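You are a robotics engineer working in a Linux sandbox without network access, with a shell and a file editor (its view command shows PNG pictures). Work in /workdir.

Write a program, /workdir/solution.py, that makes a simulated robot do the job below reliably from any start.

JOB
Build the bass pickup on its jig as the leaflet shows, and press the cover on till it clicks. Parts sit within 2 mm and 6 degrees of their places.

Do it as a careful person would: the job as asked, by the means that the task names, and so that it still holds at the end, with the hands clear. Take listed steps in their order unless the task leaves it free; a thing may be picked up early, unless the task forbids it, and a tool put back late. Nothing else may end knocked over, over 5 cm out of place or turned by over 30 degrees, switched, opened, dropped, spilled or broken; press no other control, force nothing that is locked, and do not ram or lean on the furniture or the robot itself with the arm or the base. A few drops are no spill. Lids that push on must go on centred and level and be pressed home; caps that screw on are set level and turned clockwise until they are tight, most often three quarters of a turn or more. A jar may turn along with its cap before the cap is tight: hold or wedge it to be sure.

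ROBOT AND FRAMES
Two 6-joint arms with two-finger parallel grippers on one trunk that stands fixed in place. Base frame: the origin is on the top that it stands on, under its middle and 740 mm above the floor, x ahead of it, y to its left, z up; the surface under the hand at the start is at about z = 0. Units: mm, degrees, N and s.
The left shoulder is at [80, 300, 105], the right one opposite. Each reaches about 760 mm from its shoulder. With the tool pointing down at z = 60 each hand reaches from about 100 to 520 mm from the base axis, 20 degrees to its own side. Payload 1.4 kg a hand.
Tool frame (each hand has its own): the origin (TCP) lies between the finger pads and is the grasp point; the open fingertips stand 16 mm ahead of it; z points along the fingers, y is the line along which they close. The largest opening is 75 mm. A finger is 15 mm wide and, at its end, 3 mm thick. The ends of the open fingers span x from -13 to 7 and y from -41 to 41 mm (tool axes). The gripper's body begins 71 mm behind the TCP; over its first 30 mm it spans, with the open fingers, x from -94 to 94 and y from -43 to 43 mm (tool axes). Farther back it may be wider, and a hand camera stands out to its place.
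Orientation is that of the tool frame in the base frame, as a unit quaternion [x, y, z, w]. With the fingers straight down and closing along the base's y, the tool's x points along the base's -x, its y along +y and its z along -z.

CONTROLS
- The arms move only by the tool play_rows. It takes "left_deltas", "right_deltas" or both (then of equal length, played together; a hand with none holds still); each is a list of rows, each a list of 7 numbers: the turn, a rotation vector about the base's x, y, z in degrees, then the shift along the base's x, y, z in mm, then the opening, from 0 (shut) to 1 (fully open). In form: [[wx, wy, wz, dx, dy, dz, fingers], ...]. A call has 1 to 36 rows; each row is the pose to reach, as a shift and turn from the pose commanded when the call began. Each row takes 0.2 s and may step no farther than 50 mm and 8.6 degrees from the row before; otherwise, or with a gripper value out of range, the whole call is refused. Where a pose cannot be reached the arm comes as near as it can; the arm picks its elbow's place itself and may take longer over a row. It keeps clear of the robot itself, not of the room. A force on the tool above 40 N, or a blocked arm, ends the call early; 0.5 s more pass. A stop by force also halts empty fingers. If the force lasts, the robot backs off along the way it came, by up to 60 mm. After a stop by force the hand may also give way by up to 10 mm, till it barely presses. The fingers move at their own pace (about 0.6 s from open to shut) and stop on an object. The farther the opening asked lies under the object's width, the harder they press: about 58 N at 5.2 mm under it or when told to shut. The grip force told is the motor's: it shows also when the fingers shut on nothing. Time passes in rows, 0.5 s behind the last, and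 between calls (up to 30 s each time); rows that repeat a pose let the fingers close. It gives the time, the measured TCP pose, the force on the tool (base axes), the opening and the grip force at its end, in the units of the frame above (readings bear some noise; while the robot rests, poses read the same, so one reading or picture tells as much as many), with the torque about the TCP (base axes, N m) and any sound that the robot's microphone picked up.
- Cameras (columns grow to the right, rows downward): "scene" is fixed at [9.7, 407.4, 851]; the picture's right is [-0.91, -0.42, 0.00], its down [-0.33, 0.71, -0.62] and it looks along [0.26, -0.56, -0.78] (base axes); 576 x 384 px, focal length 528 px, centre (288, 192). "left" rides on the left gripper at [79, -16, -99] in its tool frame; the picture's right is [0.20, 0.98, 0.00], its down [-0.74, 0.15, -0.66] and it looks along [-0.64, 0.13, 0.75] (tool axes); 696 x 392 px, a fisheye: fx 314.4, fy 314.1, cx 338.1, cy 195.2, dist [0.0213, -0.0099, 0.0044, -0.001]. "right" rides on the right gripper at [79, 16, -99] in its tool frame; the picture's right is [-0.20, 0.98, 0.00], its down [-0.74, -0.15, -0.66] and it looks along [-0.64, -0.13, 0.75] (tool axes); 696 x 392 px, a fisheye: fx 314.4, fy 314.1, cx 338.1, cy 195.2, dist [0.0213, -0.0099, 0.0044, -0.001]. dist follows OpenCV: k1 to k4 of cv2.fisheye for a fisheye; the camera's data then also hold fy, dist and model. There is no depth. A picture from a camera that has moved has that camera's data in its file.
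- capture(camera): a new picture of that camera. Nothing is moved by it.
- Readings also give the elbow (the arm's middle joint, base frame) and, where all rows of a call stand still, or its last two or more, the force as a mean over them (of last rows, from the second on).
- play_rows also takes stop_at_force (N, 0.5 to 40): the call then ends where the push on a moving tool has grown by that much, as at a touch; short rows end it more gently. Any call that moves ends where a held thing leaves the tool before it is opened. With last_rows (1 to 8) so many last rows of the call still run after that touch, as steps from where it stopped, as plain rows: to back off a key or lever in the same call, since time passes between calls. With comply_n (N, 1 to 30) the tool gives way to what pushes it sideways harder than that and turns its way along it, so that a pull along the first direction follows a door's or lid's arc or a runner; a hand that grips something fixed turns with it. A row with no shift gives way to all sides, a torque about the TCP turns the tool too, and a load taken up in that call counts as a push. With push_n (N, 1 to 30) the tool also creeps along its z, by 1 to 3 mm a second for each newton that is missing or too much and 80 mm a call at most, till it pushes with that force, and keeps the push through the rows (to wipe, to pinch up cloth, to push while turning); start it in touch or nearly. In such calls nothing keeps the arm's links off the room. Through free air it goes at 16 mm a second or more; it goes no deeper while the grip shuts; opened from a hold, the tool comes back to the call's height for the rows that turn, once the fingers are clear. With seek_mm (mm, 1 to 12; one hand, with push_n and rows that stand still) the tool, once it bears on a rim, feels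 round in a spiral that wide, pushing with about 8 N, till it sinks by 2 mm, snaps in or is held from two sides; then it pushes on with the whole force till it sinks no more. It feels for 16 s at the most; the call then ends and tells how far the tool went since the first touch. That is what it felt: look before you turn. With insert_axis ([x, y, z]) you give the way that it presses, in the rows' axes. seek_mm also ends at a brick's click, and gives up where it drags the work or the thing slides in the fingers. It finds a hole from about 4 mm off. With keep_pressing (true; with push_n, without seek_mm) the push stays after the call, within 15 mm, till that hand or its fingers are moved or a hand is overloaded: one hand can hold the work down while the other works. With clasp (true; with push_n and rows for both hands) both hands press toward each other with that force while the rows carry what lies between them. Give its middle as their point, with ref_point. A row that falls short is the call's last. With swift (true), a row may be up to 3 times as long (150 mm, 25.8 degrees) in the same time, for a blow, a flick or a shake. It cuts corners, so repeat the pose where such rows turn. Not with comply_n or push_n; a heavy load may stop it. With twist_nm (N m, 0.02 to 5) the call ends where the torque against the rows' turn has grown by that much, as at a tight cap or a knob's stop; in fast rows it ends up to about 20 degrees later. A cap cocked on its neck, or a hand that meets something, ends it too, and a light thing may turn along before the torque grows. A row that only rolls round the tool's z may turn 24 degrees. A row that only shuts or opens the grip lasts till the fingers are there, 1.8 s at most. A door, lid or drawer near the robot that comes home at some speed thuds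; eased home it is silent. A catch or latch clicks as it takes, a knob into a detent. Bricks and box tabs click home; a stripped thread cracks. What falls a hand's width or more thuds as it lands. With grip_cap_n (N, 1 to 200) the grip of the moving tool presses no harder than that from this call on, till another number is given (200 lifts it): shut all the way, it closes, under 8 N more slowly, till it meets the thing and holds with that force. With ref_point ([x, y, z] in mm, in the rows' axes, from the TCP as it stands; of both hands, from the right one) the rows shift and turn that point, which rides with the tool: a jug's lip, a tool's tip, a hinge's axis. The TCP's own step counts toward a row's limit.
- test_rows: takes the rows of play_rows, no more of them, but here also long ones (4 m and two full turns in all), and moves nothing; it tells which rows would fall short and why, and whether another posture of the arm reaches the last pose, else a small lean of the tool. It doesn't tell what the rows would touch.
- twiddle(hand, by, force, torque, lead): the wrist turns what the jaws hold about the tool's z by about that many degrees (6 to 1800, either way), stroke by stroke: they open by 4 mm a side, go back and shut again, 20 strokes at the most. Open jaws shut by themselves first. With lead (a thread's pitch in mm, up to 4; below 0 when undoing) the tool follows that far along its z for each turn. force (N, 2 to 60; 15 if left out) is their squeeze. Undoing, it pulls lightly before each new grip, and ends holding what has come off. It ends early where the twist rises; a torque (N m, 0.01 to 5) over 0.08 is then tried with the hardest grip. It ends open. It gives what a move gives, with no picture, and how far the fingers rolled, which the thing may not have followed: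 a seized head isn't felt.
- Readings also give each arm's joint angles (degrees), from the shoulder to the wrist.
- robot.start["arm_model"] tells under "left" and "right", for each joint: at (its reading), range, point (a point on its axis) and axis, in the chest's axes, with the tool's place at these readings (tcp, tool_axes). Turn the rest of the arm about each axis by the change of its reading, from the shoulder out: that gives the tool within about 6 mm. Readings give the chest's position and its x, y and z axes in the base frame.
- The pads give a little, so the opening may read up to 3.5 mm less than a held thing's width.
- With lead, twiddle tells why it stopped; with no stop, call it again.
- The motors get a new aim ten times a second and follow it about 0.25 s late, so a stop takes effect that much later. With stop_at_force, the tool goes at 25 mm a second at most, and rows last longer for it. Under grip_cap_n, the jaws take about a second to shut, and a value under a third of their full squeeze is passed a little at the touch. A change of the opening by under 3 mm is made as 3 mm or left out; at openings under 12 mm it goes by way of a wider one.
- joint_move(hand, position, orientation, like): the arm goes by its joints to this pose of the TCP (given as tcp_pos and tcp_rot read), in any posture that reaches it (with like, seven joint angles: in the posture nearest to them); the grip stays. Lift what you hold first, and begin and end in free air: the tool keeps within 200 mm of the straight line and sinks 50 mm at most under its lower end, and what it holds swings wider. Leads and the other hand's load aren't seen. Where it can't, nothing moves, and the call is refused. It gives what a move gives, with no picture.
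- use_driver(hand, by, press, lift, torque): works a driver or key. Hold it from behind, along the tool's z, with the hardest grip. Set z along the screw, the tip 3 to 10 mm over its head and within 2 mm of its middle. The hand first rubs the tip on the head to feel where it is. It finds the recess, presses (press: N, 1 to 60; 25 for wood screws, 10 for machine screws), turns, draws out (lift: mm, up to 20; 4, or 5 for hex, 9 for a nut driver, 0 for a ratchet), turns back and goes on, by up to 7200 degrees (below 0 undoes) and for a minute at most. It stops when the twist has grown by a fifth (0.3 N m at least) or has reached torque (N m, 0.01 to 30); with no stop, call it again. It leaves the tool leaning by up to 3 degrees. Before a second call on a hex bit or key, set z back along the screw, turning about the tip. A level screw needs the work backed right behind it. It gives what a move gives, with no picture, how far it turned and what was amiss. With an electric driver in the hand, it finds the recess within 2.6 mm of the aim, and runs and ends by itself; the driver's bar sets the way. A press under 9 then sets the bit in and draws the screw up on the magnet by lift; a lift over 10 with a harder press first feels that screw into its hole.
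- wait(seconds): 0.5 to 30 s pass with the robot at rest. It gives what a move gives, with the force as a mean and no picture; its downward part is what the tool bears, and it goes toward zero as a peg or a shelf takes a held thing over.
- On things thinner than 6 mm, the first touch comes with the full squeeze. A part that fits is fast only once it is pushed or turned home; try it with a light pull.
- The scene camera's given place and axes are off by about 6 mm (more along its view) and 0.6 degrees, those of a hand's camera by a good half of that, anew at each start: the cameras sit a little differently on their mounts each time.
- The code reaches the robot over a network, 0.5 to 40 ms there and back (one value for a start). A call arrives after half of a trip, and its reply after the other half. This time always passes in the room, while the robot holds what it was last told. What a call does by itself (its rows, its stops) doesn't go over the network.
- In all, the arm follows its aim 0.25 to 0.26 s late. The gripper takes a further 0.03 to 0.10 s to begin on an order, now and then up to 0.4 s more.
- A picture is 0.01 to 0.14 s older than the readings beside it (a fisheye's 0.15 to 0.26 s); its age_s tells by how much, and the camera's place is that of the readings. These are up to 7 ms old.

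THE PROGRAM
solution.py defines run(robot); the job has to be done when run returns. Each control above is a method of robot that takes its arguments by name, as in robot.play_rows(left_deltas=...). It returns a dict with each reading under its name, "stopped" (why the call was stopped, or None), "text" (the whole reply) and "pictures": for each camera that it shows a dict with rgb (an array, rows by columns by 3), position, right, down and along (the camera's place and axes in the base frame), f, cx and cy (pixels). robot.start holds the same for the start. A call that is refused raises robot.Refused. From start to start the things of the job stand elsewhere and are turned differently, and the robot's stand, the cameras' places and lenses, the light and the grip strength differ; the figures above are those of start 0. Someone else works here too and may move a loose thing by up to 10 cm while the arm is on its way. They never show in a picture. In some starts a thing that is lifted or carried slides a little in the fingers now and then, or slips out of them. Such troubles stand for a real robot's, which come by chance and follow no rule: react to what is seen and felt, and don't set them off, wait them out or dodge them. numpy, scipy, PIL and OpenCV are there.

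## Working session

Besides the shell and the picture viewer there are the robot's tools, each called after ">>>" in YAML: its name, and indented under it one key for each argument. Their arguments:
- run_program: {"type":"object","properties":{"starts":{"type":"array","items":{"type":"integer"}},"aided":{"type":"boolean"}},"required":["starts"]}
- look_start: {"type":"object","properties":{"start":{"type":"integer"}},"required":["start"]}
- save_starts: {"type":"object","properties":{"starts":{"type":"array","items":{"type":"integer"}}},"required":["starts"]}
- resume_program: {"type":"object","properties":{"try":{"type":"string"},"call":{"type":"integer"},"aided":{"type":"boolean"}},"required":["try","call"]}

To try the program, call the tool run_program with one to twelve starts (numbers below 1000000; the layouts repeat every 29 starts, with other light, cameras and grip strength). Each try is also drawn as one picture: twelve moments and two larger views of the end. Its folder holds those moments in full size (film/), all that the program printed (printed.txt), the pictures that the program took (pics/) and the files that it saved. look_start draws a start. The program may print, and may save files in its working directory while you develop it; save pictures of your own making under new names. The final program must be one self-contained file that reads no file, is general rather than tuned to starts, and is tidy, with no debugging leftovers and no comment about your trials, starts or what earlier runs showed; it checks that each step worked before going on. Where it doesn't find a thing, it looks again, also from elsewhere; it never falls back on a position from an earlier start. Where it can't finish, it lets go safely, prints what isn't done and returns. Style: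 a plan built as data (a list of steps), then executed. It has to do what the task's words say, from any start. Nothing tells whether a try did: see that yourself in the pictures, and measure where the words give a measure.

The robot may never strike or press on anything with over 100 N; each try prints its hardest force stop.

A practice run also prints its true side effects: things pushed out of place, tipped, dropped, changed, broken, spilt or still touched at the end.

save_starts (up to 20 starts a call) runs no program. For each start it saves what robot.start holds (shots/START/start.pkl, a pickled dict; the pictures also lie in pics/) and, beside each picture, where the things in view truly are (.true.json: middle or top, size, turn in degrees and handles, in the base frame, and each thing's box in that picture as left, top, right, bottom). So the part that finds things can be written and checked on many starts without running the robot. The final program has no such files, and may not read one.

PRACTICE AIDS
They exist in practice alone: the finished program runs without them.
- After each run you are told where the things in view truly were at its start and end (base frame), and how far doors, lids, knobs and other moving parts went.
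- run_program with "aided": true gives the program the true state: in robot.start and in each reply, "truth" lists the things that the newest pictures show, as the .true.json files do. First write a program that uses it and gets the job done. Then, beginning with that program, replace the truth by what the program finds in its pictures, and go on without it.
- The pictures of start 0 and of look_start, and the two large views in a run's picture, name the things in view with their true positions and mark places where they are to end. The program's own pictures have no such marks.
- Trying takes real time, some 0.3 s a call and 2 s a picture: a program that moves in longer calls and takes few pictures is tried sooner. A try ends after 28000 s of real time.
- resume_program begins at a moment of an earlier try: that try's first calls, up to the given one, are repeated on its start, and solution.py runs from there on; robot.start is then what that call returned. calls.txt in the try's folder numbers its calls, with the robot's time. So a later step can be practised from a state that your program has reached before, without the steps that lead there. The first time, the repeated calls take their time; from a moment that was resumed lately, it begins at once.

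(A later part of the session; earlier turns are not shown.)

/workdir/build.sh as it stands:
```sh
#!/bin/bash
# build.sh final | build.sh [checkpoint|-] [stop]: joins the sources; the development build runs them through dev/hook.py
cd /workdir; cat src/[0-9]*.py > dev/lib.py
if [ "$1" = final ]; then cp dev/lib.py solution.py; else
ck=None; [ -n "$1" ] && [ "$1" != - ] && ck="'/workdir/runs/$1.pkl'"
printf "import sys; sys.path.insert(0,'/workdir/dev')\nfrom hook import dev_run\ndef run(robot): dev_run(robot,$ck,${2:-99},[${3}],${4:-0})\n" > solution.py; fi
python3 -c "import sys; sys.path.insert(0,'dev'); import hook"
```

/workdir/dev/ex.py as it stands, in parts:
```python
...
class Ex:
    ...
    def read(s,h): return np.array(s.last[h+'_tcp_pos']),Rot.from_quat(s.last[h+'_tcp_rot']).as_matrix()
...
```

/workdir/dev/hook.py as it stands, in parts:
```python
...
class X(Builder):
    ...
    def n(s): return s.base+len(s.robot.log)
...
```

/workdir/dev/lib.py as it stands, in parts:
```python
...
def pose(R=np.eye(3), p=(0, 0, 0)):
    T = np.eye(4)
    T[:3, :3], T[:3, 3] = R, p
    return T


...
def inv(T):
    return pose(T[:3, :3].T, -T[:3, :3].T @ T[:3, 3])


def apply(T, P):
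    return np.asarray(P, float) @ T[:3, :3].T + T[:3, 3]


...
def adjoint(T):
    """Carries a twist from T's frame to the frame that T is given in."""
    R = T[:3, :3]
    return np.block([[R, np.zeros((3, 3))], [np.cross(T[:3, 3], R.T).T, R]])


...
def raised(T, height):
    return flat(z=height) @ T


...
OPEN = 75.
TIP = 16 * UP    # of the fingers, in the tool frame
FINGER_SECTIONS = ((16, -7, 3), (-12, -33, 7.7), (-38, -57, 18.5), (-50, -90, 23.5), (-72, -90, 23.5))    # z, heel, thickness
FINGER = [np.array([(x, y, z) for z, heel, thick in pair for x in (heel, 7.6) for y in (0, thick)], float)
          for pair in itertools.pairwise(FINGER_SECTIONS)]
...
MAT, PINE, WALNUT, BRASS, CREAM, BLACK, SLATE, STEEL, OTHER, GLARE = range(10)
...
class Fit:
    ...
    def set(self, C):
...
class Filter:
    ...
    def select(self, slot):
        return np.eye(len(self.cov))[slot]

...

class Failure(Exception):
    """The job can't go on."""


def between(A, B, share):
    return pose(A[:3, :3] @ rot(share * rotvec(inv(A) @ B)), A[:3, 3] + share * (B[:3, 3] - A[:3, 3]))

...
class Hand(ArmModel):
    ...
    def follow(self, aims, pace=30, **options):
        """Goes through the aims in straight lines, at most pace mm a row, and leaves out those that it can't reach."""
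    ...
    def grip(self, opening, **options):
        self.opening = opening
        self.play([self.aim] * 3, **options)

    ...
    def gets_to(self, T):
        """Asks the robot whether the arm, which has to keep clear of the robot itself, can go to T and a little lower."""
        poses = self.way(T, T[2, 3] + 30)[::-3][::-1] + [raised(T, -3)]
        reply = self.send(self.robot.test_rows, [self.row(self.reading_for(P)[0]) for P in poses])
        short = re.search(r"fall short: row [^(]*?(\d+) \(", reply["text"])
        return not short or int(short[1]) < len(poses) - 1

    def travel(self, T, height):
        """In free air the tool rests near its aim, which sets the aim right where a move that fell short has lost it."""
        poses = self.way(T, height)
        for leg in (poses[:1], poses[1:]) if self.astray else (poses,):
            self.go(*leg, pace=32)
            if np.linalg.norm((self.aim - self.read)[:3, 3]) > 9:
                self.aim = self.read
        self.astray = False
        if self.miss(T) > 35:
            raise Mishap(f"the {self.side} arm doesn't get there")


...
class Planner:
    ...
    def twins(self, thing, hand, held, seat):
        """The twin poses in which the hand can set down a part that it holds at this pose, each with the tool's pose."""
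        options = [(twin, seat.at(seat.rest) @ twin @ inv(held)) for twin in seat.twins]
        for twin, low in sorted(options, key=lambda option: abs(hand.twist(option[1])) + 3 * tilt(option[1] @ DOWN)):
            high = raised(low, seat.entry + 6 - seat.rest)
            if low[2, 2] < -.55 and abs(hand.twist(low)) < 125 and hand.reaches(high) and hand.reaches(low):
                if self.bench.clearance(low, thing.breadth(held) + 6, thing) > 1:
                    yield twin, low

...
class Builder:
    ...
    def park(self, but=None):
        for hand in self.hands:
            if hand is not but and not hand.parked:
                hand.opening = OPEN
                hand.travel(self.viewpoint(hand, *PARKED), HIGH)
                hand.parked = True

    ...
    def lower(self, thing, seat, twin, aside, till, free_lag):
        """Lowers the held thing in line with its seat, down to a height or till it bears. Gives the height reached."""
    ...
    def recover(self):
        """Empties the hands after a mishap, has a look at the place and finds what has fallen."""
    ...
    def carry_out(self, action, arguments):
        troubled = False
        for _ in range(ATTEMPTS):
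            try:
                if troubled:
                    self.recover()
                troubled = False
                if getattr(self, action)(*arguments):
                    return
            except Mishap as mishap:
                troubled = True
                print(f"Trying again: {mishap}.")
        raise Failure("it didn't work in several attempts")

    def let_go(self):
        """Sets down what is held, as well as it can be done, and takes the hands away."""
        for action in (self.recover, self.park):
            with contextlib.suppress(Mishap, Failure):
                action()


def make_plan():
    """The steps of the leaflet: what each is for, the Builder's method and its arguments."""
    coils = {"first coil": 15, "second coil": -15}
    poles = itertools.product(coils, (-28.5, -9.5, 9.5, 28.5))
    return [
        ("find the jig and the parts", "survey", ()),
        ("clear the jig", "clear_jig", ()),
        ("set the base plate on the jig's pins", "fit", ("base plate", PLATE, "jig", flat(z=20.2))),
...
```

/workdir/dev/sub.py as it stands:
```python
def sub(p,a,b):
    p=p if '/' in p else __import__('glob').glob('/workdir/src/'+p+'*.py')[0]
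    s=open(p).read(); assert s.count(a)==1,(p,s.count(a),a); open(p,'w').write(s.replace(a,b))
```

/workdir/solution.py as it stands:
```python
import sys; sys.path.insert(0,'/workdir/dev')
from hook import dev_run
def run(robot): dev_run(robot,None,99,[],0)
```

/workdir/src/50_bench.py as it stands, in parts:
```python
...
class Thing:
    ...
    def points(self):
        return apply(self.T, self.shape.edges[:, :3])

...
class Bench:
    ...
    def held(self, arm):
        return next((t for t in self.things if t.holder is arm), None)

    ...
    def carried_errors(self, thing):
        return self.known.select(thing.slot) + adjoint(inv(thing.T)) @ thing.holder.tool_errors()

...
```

```bash
cd /workdir; cat src/50_bench.py; awk 'length>120{print FILENAME":"FNR": "length}' src/*.py; python3 -m pyflakes dev/lib.py 2>&1 | head
```

```text
# ---------------------------------------------------------------- the things on the bench

@dataclass(eq=False)
class Kind:
    name: str
    shape: Shape
    colours: tuple
    count: int = 1      # of how many such things track is kept
    fixed: bool = False
    tip: float = 0      # the height of the fingertips over its foot when it is held
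    entry: float = 0    # the height over its seat at which it first meets the work
    rest: float = 0     # the height over its seat down to which the hand can bring it
    force: float = 30   # of the grip, in N
    fallen: object = None    # the kind that stands for it when it has fallen and lies any way up


JIG = Kind("jig", jig_shape(), (PINE,), fixed=True)
STAND = Kind("stand", stand_shape(), (WALNUT,), fixed=True)
RACK = Kind("rack", rack_shape(), (WALNUT,), fixed=True)
PLATE = Kind("base plate", plate_shape(), (BRASS, GLARE), tip=0, entry=7, force=45)
COVER = Kind("cover", cover_shape(), (BLACK,), tip=8, entry=19, rest=1.5, force=25)
FALLEN_COIL = Kind("fallen coil", coil_shape(fallen=True), (CREAM, GLARE, STEEL, BRASS, *BROWN), count=0, force=25)
FALLEN_BAR = Kind("fallen bar", bar_shape(fallen=True), (SLATE, BLACK), count=0)
COIL = Kind("coil", coil_shape(), (CREAM, GLARE), count=2, tip=2.5, entry=9, force=25, fallen=FALLEN_COIL)
BAR = Kind("bar", bar_shape(), (SLATE,), tip=1.5, entry=3, fallen=FALLEN_BAR)
POLE = Kind("pole piece", pole_shape(), (STEEL, SLATE, GLARE), count=12, tip=14, entry=18.2, rest=8)
KINDS = [JIG, STAND, RACK, PLATE, COVER, COIL, BAR, POLE, FALLEN_COIL, FALLEN_BAR]

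LYING = flat(z=POLE.shape.size[0] / 2) @ pose(rot((0, np.pi / 2, 0))) @ flat(z=-POLE.shape.size[2] / 2)
UPENDED = flat(z=POLE.shape.size[2]) @ DOWN
ROBOT = [prism(104, 104, 52, 0, 60), prism(80, 80, 40, 0, 500),
         *(prism(84, 84, 42, 0, 140, (60, y)) for y in (-300, 300))]
FIT_ERROR = spread(.08, .06)


def upright(kind):
    return next(k for k in KINDS if kind in (k, k.fallen))


def resting(shape, R):
    """The pose of a shape that is turned by R and has its middle over the origin and its lowest corner at zero."""
    return pose(R, UP * (np.abs(R[2]) @ shape.size) / 2) @ flat(z=-shape.size[2] / 2)


class Thing:
    """Its pose T is in the base frame, or in the tool frame of the arm that holds it."""

    def __init__(self, kind, T):
        self.kind, self.T = kind, T
        self.holder, self.built, self.seen, self.fit = None, False, None, None
        self.hits = self.misses = 0

    def shift(self, correction):
        self.T = self.T @ step_of(correction)

    @property
    def shape(self):
        return self.kind.shape

    @property
    def middle(self):
        return apply(self.T, UP * self.shape.size[2] / 2)

    @property
    def points(self):
        return apply(self.T, self.shape.edges[:, :3])

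    @property
    def solids(self):
        return moved(self.shape.solids, self.T)

    @property
    def loose(self):
        return not (self.kind.fixed or self.built or self.holder)

    @property
    def lying(self):
        return self.kind is POLE and bool(tilt(self.T) > 45)

    @property
    def fallen(self):
        return self.shape.two_faced

    def breadth(self, held):
        """Its size between the fingers when it has this pose in the tool frame."""
        across = np.abs(held[1, :3])
        return across[1:] @ self.shape.size[1:] if self.fallen else self.shape.size[across.argmax()]

    def play(self, turn, shift):
        """The covariance of a twist about the tool's axes between the fingertips if it is held, else about level ones."""
        into = adjoint(inv(self.T) @ pose(p=.75 * TIP if self.holder else self.T[:3, 3]))
        return into @ spread(turn, shift) @ into.T

    def slide(self):
        """The covariance of a slide in the fingers, which goes mostly downward."""
        down = np.r_[0, 0, 0, (self.holder.tool @ self.T)[2, :3]]
        share = .3 if self.kind is POLE else 1
        return self.play((1, 5, 1), (2, .2, 2)) * share ** 2 + np.outer(down, down) * 2 ** 2


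class Ground:
    """A map of where the bare mat, or a known thing on it, has been seen."""
    CELL, CORNER = 4, np.array([-100, -720])

    def __init__(self):
        self.bare, self.covered = np.zeros((2, 210, 360), np.uint8)
        self.points = np.dstack([np.indices(self.bare.shape).transpose(1, 2, 0) * self.CELL + self.CORNER, self.covered])
        self.depth, self.wall = np.zeros((2, *self.bare.shape))

    def cells(self, points):
        return np.clip(((points[:, :2] - self.CORNER) / self.CELL).round(), 0, np.subtract(self.bare.shape, 1)).astype(int)

    def note(self, view, camera, things):
        ahead = apply(inv(camera), self.points)
        near = np.linalg.norm(ahead, axis=2) < 2.2 * camera[2, 3]
        uv = view.pixels(ahead[near])
        self.bare[near] |= view.inside(uv) & (view.colour_at(uv) == MAT)
        for thing in things:
            cv2.fillConvexPoly(self.covered, cv2.convexHull(self.cells(thing.points)[:, ::-1].astype(np.int32)), 1)
        self.depth = cv2.distanceTransform(1 - (self.bare | self.covered), cv2.DIST_L2, 5) * self.CELL

    def find_walls(self, beyond):
        """Wide unknown things beyond this x, such as a leaflet, are taken to rise steeply behind their near edge."""
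        _, labels = cv2.connectedComponents((self.depth > 12).astype(np.uint8))
        wide = cv2.dilate(np.isin(labels, labels[self.depth > 70]).astype(np.uint8), np.ones((7, 7), np.uint8))
        x = self.points[..., 0]
        edge = np.maximum.accumulate(np.where(wide & (self.depth > 0) & (x > beyond), -np.inf, x))
        self.wall = cv2.dilate(x - edge, np.ones((1, 9), np.uint8))

    def wall_room(self, points):
        """How far the points may go on toward the walls, up to 12 mm."""
        behind = [self.wall[tuple(self.cells(points + (ahead, 0, 0)).T)] for ahead in (0, 4, 8, 12)]
        return 4 * np.all(3.5 * np.array(behind) <= np.maximum(points[:, 2], 0), 1).sum() - 4

    def room(self, points):
        """The room between the points and unknown things. The wider such a thing is, the higher it may rise."""
        height = 2 * np.maximum(self.depth[tuple(self.cells(points).T)] - 10, 0)
        return min((points[:, 2] - height).min() + 1, self.wall_room(points) / 4)

    def open_places(self, radius):
        return self.points[::2, ::2][cv2.distanceTransform(self.bare, cv2.DIST_L2, 5)[::2, ::2] * self.CELL > radius]


def on_plane(rays, eye, z):
    return (eye + rays * (z - eye[2]) / rays[:, 2:])[:, :2]


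def box_round(points):
    """The centre and the sides of the smallest rectangle round the points, and the direction of its length."""
    centre, sides, angle = cv2.minAreaRect(points.astype(np.float32))
    return centre, sides, angle + 90 * (sides[1] > sides[0])


class Bench:
    """Keeps track of the things, from the pictures that it is given."""

    def __init__(self, known):
        self.known, self.things, self.ground = known, [], Ground()
        self.mistakes = []    # things that turned out to be something else
        self.lost = []        # the kinds that had to be searched for, and so may have fallen

    def all(self, *kinds):
        return [t for t in self.things if t.kind in kinds]

    def held(self, arm):
        return next((t for t in self.things if t.holder is arm), None)

    def add(self, thing, cov):
        self.known.join(thing, cov)
        self.things.append(thing)

    def forget(self, thing):
        self.known.leave(thing)
        self.things.remove(thing)

    def dismiss(self, thing):
        self.mistakes.append(thing)
        if thing in self.things:
            self.forget(thing)

    def clearance(self, tool, width, without=None):
        """The room, up to 3 mm, round a hand with its fingers this far open. Room below the hand counts 3 mm more."""
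        tool = raised(tool, 3)
        points, solids = apply(tool, hand_points(width)), moved(hand_solids(width), tool)
        room = min(self.ground.room(points), gap(points, ROBOT))
        for thing in self.things:
            near = np.linalg.norm(thing.middle[:2] - tool[:2, 3]) < 170 + thing.shape.size[0] / 2
            if near and not thing.holder and thing is not without:
                room = min(room, gap(points, thing.solids), gap(thing.points, solids))
        return room

    def floor(self, point):
        """The height of the fixed or built things at a place."""
        heights = np.arange(60, 0, -.1)
        column = np.c_[np.tile(point[:2], (len(heights), 1)), heights]
        inside = np.zeros(len(heights), bool)
        for thing in self.things:
            if thing.kind.fixed or thing.built:
                for s in thing.solids:
                    inside |= (column @ s[:, :3].T <= s[:, 3]).all(1)
        return heights[inside].max(initial=0)

    def floats(self, thing, slack):
        """Whether a fallen thing would be farther than this from all that it could rest on, or sunk in the mat."""
        if not thing.fallen:
            return False
        lowest = thing.points[:, 2].min()
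        solids = [s for t in self.things if t is not thing and not t.holder for s in t.solids]
        return lowest < -slack or min(lowest, gap(thing.points, solids)) > slack

    def reinstate(self, thing):
        """A fallen thing that turns out to lie level, on either face, is an ordinary one again."""
        flip = np.eye(4) if tilt(thing.T) < 90 else flat(z=thing.shape.size[2]) @ DOWN
        self.known.change(thing.slot, adjoint(inv(flip)) @ self.known.select(thing.slot), spread(.5, .5))
        thing.T, thing.kind = thing.T @ flip, upright(thing.kind)

    # ---- what handling tells

    def attach(self, thing, arm):
        """The fingers have shut on the thing, which centres it between the pads and turns it square to them."""
        thing.T, thing.holder = inv(arm.tool) @ thing.T, arm
        self.known.change(thing.slot, self.known.select(thing.slot) - adjoint(inv(thing.T)) @ arm.tool_errors(),
                          thing.play((8, .5, 6), (.25, 4, .25)))
        for _ in range(2):
            across, middle = thing.T[1, :3], UP * thing.shape.size[2] / 2
            axes = np.eye(3)[[2] if thing.kind is POLE and abs(across[2]) < .7 else np.abs(across) < .7]
            rows = np.vstack([np.r_[np.cross(middle, across), across], np.c_[np.cross(axes, across), 0 * axes]])
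            self.known.measure(rows @ self.known.select(thing.slot), -np.r_[thing.middle[1], axes @ across],
                               np.diag([.5] + [1 * DEG] * len(axes)) ** 2)

    def carried_errors(self, thing):
        return self.known.select(thing.slot) + adjoint(inv(thing.T)) @ thing.holder.tool_errors()

    def detach(self, thing):
        self.known.change(thing.slot, self.carried_errors(thing), spread(.7, (.5, .5, 1.2)))
        thing.T, thing.holder = thing.holder.tool @ thing.T, None

    def touch(self, thing, base, higher):
        """The held thing bears on the base, which shows that it is so much higher over it than was thought."""
        self.known.loosen(thing.slot, thing.play((.1, .5, .1), (.7, .05, .7)))
        G = self.carried_errors(thing) - adjoint(inv(thing.holder.tool @ thing.T) @ base.T) @ self.known.select(base.slot)
        self.known.measure(G[5:], [higher], np.eye(1) * .4 ** 2)

    def tie(self, thing, base, place, noise):
        """The thing sits at a place on another."""
        self.known.change(thing.slot, adjoint(inv(place)) @ self.known.select(base.slot), noise)
        thing.T = base.T @ place

    # ---- following known things

    def relative(self, thing, arm):
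        """The thing's pose in the arm's camera, and its twist as a linear function of the filter's errors."""
        C = inv(arm.mount if thing.holder else arm.camera) @ thing.T
        camera = arm.mount_errors() + (0 if thing.holder else adjoint(inv(arm.mount)) @ arm.tool_errors())
        return C, self.known.select(thing.slot) - adjoint(inv(C)) @ camera

    def blockers(self, arm, C, shape, but=None):
        """The solids that may hide a shape at C, in the camera's frame."""
        from_tool, from_base = inv(arm.mount), inv(arm.camera)
        solids = moved(hand_solids(arm.width + 1), from_tool)
        for other in self.things:
            if other is not but and other.holder in (None, arm):
                D = (from_tool if other.holder else from_base) @ other.T
                span = sum(np.linalg.norm(s.size * (.5, .5, 1)) / np.linalg.norm(P[:3, 3])
                           for s, P in ((shape, C), (other.shape, D)))
                if np.linalg.norm(unit(C[:3, 3]) - unit(D[:3, 3])) < 1.2 * span:
                    solids += moved(other.shape.solids, D)
        return solids

    def calibrate(self, arm, view):
        """Finds where the camera sits on the hand from the outline of the open fingers."""
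        C = inv(arm.mount)
        G = -adjoint(inv(C)) @ arm.mount_errors()
        cov = self.known.of(G) + spread(.2, .15)
        fit = Fit(view, fingers_shape(arm.width), C).run(cov)
        if fit.share > .6:
            self.known.learn(G, cov, twist_of(inv(C) @ fit.C), fit.information)
        return fit.share > .6

    def track(self, thing, arm, view):
        """Looks for a thing where it is expected. Gives True if it is there, False if not, None if it can't tell."""
        C, G = self.relative(thing, arm)
        distance, cov = np.linalg.norm(C[:3, 3]), self.known.of(G) + FIT_ERROR
        sure = np.sqrt(np.trace(cov[3:, 3:])) < (9 if thing.kind is POLE else 14)
        if C[2, 3] < 0 or distance > (380 if thing.kind is POLE else 500) or thing.kind is POLE and not sure:
            return None
        blockers = self.blockers(arm, C, thing.shape, thing)
        fit = Fit(view, thing.shape, C, blockers)
        if len(fit.points) < 12 or fit.exposed < (.4 if thing.loose else .15):
            return None
        slot, noise = thing.slot, thing.play((.1, .3, .1), (.15, .05, .15)) * bool(thing.holder)
        fit.run(cov + noise)
        if fit.share < .85 and not sure:
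            fit = Fit(view, thing.shape, C, blockers).scour(cov)
        elif fit.share < .85 and (thing.kind.fixed or distance < 300):
            where, far = self.surprise(thing, arm, view)
            other = Fit(view, thing.shape, C, blockers).run(cov + G[:, where] @ far @ G[:, where].T)
            if other.share > max(fit.share + .15, .8 if thing.kind.fixed else .7):
                fit, slot, noise = other, where, far
        thing.fit = fit
        least, points = (.8, 40) if not sure else (.45 if thing.lying else .55, 12)
        if fit.share < least or len(fit.points) < points or fit.coloured((MAT,), 0) > .6:
            return False if sure and fit.exposed > .5 and distance < 380 else None
        self.known.loosen(slot, noise)
        self.known.learn(G, self.known.of(G) + FIT_ERROR, twist_of(inv(C) @ fit.C), fit.information)
        return True

    def surprise(self, thing, arm, view):
        """What is to blame if a thing isn't quite where it is expected: a slot of the filter, and its added doubt."""
        if thing.kind.fixed and not any(t.seen and t.kind.fixed and t.fit.view is view for t in self.things):
            return arm.slot[arm.HERE], spread(.6, 4)
        lean, rise = (8, 4) if thing.fallen else (.5, .3)
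        return thing.slot, thing.slide() if thing.holder else thing.play((lean, lean, 5), (4, 4, rise))

    def review(self, arm, view):
        """Updates the things in the picture, and forgets those that aren't there or are listed twice."""
        def order(thing):
            return thing.holder is not arm, KINDS.index(thing.kind), np.linalg.norm(thing.middle - arm.tool[:3, 3])
        for thing in sorted((t for t in self.things if t.holder in (None, arm)), key=order):
            if thing.built and thing.kind is POLE:
                continue
            thing.seen = self.track(thing, arm, view)
            if thing.seen:
                thing.hits, thing.misses = thing.hits + 1, 0
            thing.misses += thing.seen is False
            if thing.holder or thing.built:
                continue
            gone = thing.seen is False and thing.loose and thing.fit.coloured((MAT,), 0) > .6
            twice = any(t is not thing and t.loose and t.hits >= thing.hits and
                        np.linalg.norm(t.middle - thing.middle) < 7 for t in self.all(thing.kind))
            missed = thing.misses >= (min(thing.hits, 4) if thing.loose else thing.hits)
            if gone or twice or missed or thing.hits > 1 and self.floats(thing, 7):
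                self.forget(thing)
            elif thing.fallen and thing.hits > 1 and abs(thing.T[2, 2]) > np.cos(5 * DEG):
                self.reinstate(thing)

    # ---- finding new things

    def unexplained(self, arm, view):
        """The colours of the picture, with the known things painted over where they show their own."""
        colours = view.colours.copy()
        for thing in (t for t in self.things if not t.holder):
            ahead, inside = apply(inv(arm.camera), thing.points), np.zeros_like(colours)
            if ahead[:, 2].min() > 0:
                cv2.fillConvexPoly(inside, cv2.convexHull(view.pixels(ahead).round().astype(np.int32)), 1)
                own = (thing.kind.fallen or thing.kind).colours
                own = np.isin(colours, own + BROWN + (STEEL,) * (BLACK in own))
                colours[own & (cv2.dilate(inside, np.ones((5, 5), np.uint8)) > 0)] = MAT
        return colours

    def patches(self, arm, view, colours, trimmed=False):
        """The rays, in the base frame, of each patch of these colours that no known thing accounts for."""
        camera, mask = arm.camera, np.isin(self.unexplained(arm, view) if trimmed else view.colours, colours)
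        mask = cv2.morphologyEx(mask.astype(np.uint8), cv2.MORPH_OPEN, np.ones((4 if STEEL in colours else 1,) * 2, np.uint8))
        count, labels, stats, _ = cv2.connectedComponentsWithStats(mask)
        taken = [s for t in self.things if not t.holder and set(t.kind.colours) & set(colours) for s in t.solids[:2]]
        hand = moved(hand_solids(arm.width) + [s for t in self.things if t.holder is arm for s in t.solids], arm.tool)
        for label in range(1, count):
            u, v, w, h, area = stats[label]
            if area < 25:
                continue
            uv = np.argwhere(labels[v:v + h, u:u + w] == label)[::1 + area // 500, ::-1] + (u, v)
            rays = view.rays(uv) @ camera[:3, :3].T
            rays = rays[view.inside(uv) & (rays[:, 2] < -.25)]
            ground = camera[:3, 3] - rays * camera[2, 3] / rays[:, 2:]
            free = ~hidden(ground, camera[:3, 3], hand, 2.5)
            if free.sum() >= 20 and (trimmed or hidden(ground[free], camera[:3, 3], taken, 2).mean() < .6):
                yield rays[free]

    def guesses(self, kind, rays, eye):
        """Poses in which a thing of this kind would make such a patch, each with its doubt in tilt and height."""
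        length, width, height = kind.shape.size
        mid = {COIL: height, BAR: 14, PLATE: 6, JIG: 7}.get(kind, height / 2)
        centre, sides, angle = box_round(on_plane(rays, eye, mid))
        slant = np.linalg.norm(centre - eye[:2]) / eye[2]
        smear = 12 + slant * (20 if kind in (PLATE, STAND) else height)
        if np.linalg.norm(np.r_[centre, 0] - eye) > (380 if kind is POLE else 480):
            return
        if kind is POLE:
            if 7 < max(sides) < 22 + smear and 4 < min(sides) < 26:
                angle += 180 * (apply(inv(flat(*centre, 0, angle)), eye)[0] < 0)
                levels = {self.floor(on_plane(rays, eye, level + mid).mean(0)) for level in (0, 9, 17)}
                z, rise = np.mean(list(levels)), .1 if levels == {0} else 1 + 1.5 * len(levels)
                yield flat(*on_plane(rays, eye, z + mid).mean(0), z), .05, rise
                for along in (0, 3.5, 7):
                    yield flat(*on_plane(rays, eye, z + .8 * width).mean(0), z, angle) @ flat(along) @ LYING, .05, rise
        elif .75 * length < max(sides) < 1.1 * length + smear and .6 * width < min(sides) < 1.1 * width + smear:
            if kind is PLATE:
                yield flat(*centre, 4, angle), 7, 6
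            elif kind is BAR:
                yield flat(*centre, 9, angle), 1.5, 6
            else:
                z = 0 if kind.fixed else max(self.floor(p) for p in cv2.boxPoints((centre, (length, width), angle)))
                for turn in (0, 90, 180, 270) if kind is STAND else (0,):
                    yield flat(*centre, z / 2, angle + turn), *((6, 6) if z else (.05, .1))

    def tumbles(self, kind, rays, eye):
        """Like guesses, for a part that has fallen and may lean on something."""
        length, width, height = kind.shape.size
        points = on_plane(rays, eye, 18)
        _, sides, _ = box_round(points)
        if not (.7 * length < max(sides) < 1.7 * length and 4 < min(sides) < width + height + 22):
            return
        floors = {0, *map(self.floor, points[::len(points) // 12])}
        rolls = (0, -40, 40, -80, 80) if kind.shape.two_faced else (0, -18, 18)
        leaning = itertools.product(np.arange(0, max(floors) + 3, 10), rolls, (0, -17, 17), [(9, 6)])
        level = itertools.product(floors, (0, 90) if kind.shape.two_faced else [0], [0], [(.5, .7)])
        for floor, roll, pitch, doubts in itertools.chain(level, leaning):
            T = flat(z=floor) @ resting(kind.shape, rot((0, pitch * DEG, 0)) @ rot((roll * DEG, 0, 0)))
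            centre, _, angle = box_round(on_plane(rays, eye, Thing(kind, T).middle[2]))
            if np.linalg.norm(np.r_[centre, 0] - eye) < 330:
                yield flat(*centre, 0, angle) @ T, *doubts

    def attempt(self, kind, T, lean, rise, arm, view):
        """Fits a guess. Gives the fit and the guess's covariance."""
        prior = Thing(kind, T).play((lean, lean, 30), (40, 40, rise))
        C = inv(arm.camera) @ T
        G = adjoint(inv(C)) @ (arm.mount_errors() + adjoint(inv(arm.mount)) @ arm.tool_errors())
        ray, off = unit(inv(C)[:3, 3]), 1.5 + kind.shape.size[0] / 35
        patch = block_diag(np.outer(T[2, :3], T[2, :3]) / ((6 if kind is POLE else 4) * DEG) ** 2,
                           (np.eye(3) - np.outer(ray, ray)) / off ** 2)
        cov = self.known.of(G) + prior + FIT_ERROR
        fit = Fit(view, kind.shape, C, self.blockers(arm, C, kind.shape))
        fit.search(np.linalg.inv(np.linalg.inv(cov) + patch))
        fit.refine(C, cov, (4, 3, 2, 1.5, 1.5))
        return fit, prior

    def merit(self, kind, fit, patch, lying):
        """Above zero if the edges fit, the thing has its colour, fills the patch and has ground or known things round it."""
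        least = .5 if lying and kind in self.lost else .8 if kind.shape.two_faced else .7
        if fit.share < least or fit.exposed < (.6 if kind is POLE else .45) or fit.coloured(kind.colours, .5) < .5:
            return 0
        if lying:
            axis = fit.view.colour_at(fit.view.pixels(apply(fit.C, np.outer(np.linspace(2, 20, 10), UP))))
            if np.mean(np.isin(axis, (STEEL, GLARE)) + .6 * (axis == SLATE)) < .75:
                return 0
        uv, normals, _ = fit.image()
        outside = uv + 6 * normals
        outside = outside[~fit.covers(fit.view.rays(outside))]
        known = hidden(900 * fit.view.rays(outside), np.zeros(3), fit.blockers, -1)
        filled = fit.covers(patch).mean()
        ground = np.isin(fit.view.colour_at(outside), (MAT,) if kind.fixed or kind is POLE else (MAT, WALNUT))
        free = (known | ground).sum() > (.8 if lying else .55) * len(outside)
        return fit.share + filled if free and filled > .7 else 0

    def discover(self, arm, view):
        """Adds the missing things that the picture shows."""
        for kind in self.lost:
            if kind is not POLE and len(self.all(kind, kind.fallen)) < kind.count:
                kind = kind.fallen or kind
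                self.detect(kind, self.patches(arm, view, kind.colours, trimmed=True), self.tumbles, arm, view)
        for kind in KINDS:
            if len(self.all(kind)) < kind.count:
                self.detect(kind, self.patches(arm, view, kind.colours), self.guesses, arm, view)

    def detect(self, kind, patches, guesses, arm, view):
        for rays in list(patches):
            best = 0, None
            for T, lean, rise in guesses(kind, rays, arm.camera[:3, 3]):
                fit, prior = self.attempt(kind, T, lean, rise, arm, view)
                merit = self.merit(kind, fit, rays @ arm.camera[:3, :3], kind is POLE and tilt(T) > 45) - lean / 100
                if merit > best[0] and not self.floats(Thing(kind, arm.camera @ fit.C), 10):
                    best = merit, (fit, T, prior)
            if best[1] and not (kind.fixed and self.all(kind)):
                self.admit(kind, *best[1], arm)

    def admit(self, kind, fit, guess, prior, arm):
        middle = Thing(kind, arm.camera @ fit.C).middle
        solids = ROBOT + [t.solids[0] for t in self.things if not t.holder]
        behind_wall = self.ground.wall_room(middle[None] * (1, 1, 0) + 40 * UP) < 0
        if behind_wall or gap(middle[None], solids) < 3 * (kind is POLE):
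            return
        if sum(t.kind is kind and np.linalg.norm(t.middle - middle) < 15 for t in self.mistakes) > 1:
            return
        thing = Thing(kind, guess)
        self.add(thing, prior)
        C, G = self.relative(thing, arm)
        self.known.learn(G, self.known.of(G) + FIT_ERROR, twist_of(inv(C) @ fit.C), fit.information)
        thing.hits, thing.seen, thing.fit = 1, True, fit
src/20_shapes.py:186: 126
src/50_bench.py:92: 122
src/50_bench.py:109: 121
src/50_bench.py:113: 123
src/50_bench.py:243: 122
src/50_bench.py:356: 126
src/50_bench.py:431: 125
src/60_hand.py:156: 122
src/60_hand.py:163: 121
src/70_builder.py:74: 121
src/70_builder.py:150: 122
python3.13: No module named pyflakes
```

```bash
cd /workdir; cat dev/sub.py; cat > tmp/e.py <<'E'
import sys; sys.path.insert(0,'/workdir/dev')
from sub import sub
sub('20',"FINGER_SECTIONS = ((16, -7, 3), (-12, -33, 7.7), (-38, -57, 18.5), (-50, -90, 23.5), (-72, -90, 23.5))    # z, heel, thickness\n",
"# A finger's sections from its tip back: z, the x of its heel and its thickness.\nFINGER_SECTIONS = ((16, -7, 3), (-12, -33, 7.7), (-38, -57, 18.5), (-50, -90, 23.5), (-72, -90, 23.5))\n")
sub('50','"""The covariance of a twist about the tool\'s axes between the fingertips if it is held, else about level ones."""',
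'"""The covariance of a twist about level axes or, if it is held, about the tool\'s between the fingertips."""')
sub('50',"        self.points = np.dstack([np.indices(self.bare.shape).transpose(1, 2, 0) * self.CELL + self.CORNER, self.covered])\n",
"        xy = np.indices(self.bare.shape).transpose(1, 2, 0) * self.CELL + self.CORNER\n        self.points = np.dstack([xy, np.zeros(self.bare.shape, int)])\n")
sub('50',"        return np.clip(((points[:, :2] - self.CORNER) / self.CELL).round(), 0, np.subtract(self.bare.shape, 1)).astype(int)\n",
"        cells = ((points[:, :2] - self.CORNER) / self.CELL).round().astype(int)\n        return np.clip(cells, 0, np.subtract(self.bare.shape, 1))\n")
sub('50',"        G = self.carried_errors(thing) - adjoint(inv(thing.holder.tool @ thing.T) @ base.T) @ self.known.select(base.slot)\n",
"        from_base = adjoint(inv(thing.holder.tool @ thing.T) @ base.T)\n        G = self.carried_errors(thing) - from_base @ self.known.select(base.slot)\n")
sub('50',"        mask = cv2.morphologyEx(mask.astype(np.uint8), cv2.MORPH_OPEN, np.ones((4 if STEEL in colours else 1,) * 2, np.uint8))\n",
"        kernel = np.ones((4, 4) if STEEL in colours else (1, 1), np.uint8)\n        mask = cv2.morphologyEx(mask.astype(np.uint8), cv2.MORPH_OPEN, kernel)\n")
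sub('50','"""Above zero if the edges fit, the thing has its colour, fills the patch and has ground or known things round it."""',
'"""Above zero if the edges fit and the thing has its colour, fills the patch and stands free."""')
sub('60','"""Asks the robot whether the arm, which has to keep clear of the robot itself, can go to T and a little lower."""',
'"""Asks the robot whether the arm can go to T, and a little lower, without meeting the robot itself."""')
sub('60','"""In free air the tool rests near its aim, which sets the aim right where a move that fell short has lost it."""',
'"""In free air the tool rests near its aim; that sets the aim right after a move that fell short."""')
sub('70','"""The twin poses in which the hand can set down a part that it holds at this pose, each with the tool\'s pose."""',
'"""The twin poses in which the hand can set down a part held like this, each with the tool\'s pose."""')
sub('70',"""MORE_VIEWS = [(250, bearing, 18, 0) for bearing in range(-80, 61, 28)] + \\
             [(radius, bearing, 0, turn) for radius in (200, 400) for bearing in range(-60, 41, 33) for turn in (-75, 75)]
""","""MORE_VIEWS = [(250, bearing, 18, 0) for bearing in range(-80, 61, 28)] + \\
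             list(itertools.product((200, 400), range(-60, 41, 33), [0], (-75, 75)))
""")
sub('60','''class Failure(Exception):
    """The job can't go on."""
''','''class Failure(Exception):
    """The job can't go on."""


TROUBLES = (Mishap, ValueError, cv2.error)    # the last two arise from pictures that make no sense
''')
sub('70',"""            except Mishap as mishap:
                troubled = True
                print(f"Trying again: {mishap}.")
""","""            except TROUBLES as trouble:
                troubled = True
                print(f"Trying again: {trouble}.")
""")
sub('70','''    def let_go(self):
        """Sets down what is held, as well as it can be done, and takes the hands away."""
        for action in (self.recover, self.park):
            with contextlib.suppress(Mishap, Failure):
                action()
''','''    def let_go(self):
        """Sets down what is held, in a free place or else right below the hand, and takes the hands away."""
        with contextlib.suppress(Failure, *TROUBLES):
            self.recover()
        for hand in self.hands:
            if thing := self.bench.held(hand):
                with contextlib.suppress(*TROUBLES):
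                    height = apply(hand.tool, thing.points)[:, 2].min()
                    hand.follow([raised(hand.aim, -height)], pace=5, stop_at_force=15)
                with contextlib.suppress(*TROUBLES):
                    hand.grip(min(hand.width + 10, OPEN))
        with contextlib.suppress(*TROUBLES):
            self.park()
''')
E
python3 tmp/e.py; awk 'length>120{print FILENAME":"FNR": "length}' src/*.py; ./build.sh final; python3 - <<'E'
import ast,re,collections
s=open('/workdir/solution.py').read(); t=ast.parse(s)
names=[n.name for n in ast.walk(t) if isinstance(n,(ast.FunctionDef,ast.ClassDef))]+[x.id for n in t.body if isinstance(n,ast.Assign) for x in ast.walk(n) if isinstance(x,ast.Name) and isinstance(x.ctx,ast.Store)]
print([n for n in set(names) if len(re.findall(r'\b'+n+r'\b',s))<2])
for f in ast.walk(t):
    if isinstance(f,ast.FunctionDef):
        used={x.id for x in ast.walk(f) if isinstance(x,ast.Name) and isinstance(x.ctx,ast.Load)}
        st={x.id for x in ast.walk(f) if isinstance(x,ast.Name) and isinstance(x.ctx,ast.Store)}|{a.arg for a in f.args.args}
        if st-used-{'_','self'}: print(f.name,st-used-{'_','self'})
E
grep -h "slipped" runs/02[1-9]*/dev.txt | grep PRINT | sed 's/.*the \(.*\) has slipped.*/\1/' | sort | uniq -c; ls -d runs/02[1-9]* | wc -l
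```

```text
def sub(p,a,b):
    p=p if '/' in p else __import__('glob').glob('/workdir/src/'+p+'*.py')[0]
    s=open(p).read(); assert s.count(a)==1,(p,s.count(a),a); open(p,'w').write(s.replace(a,b))
[]
47
```

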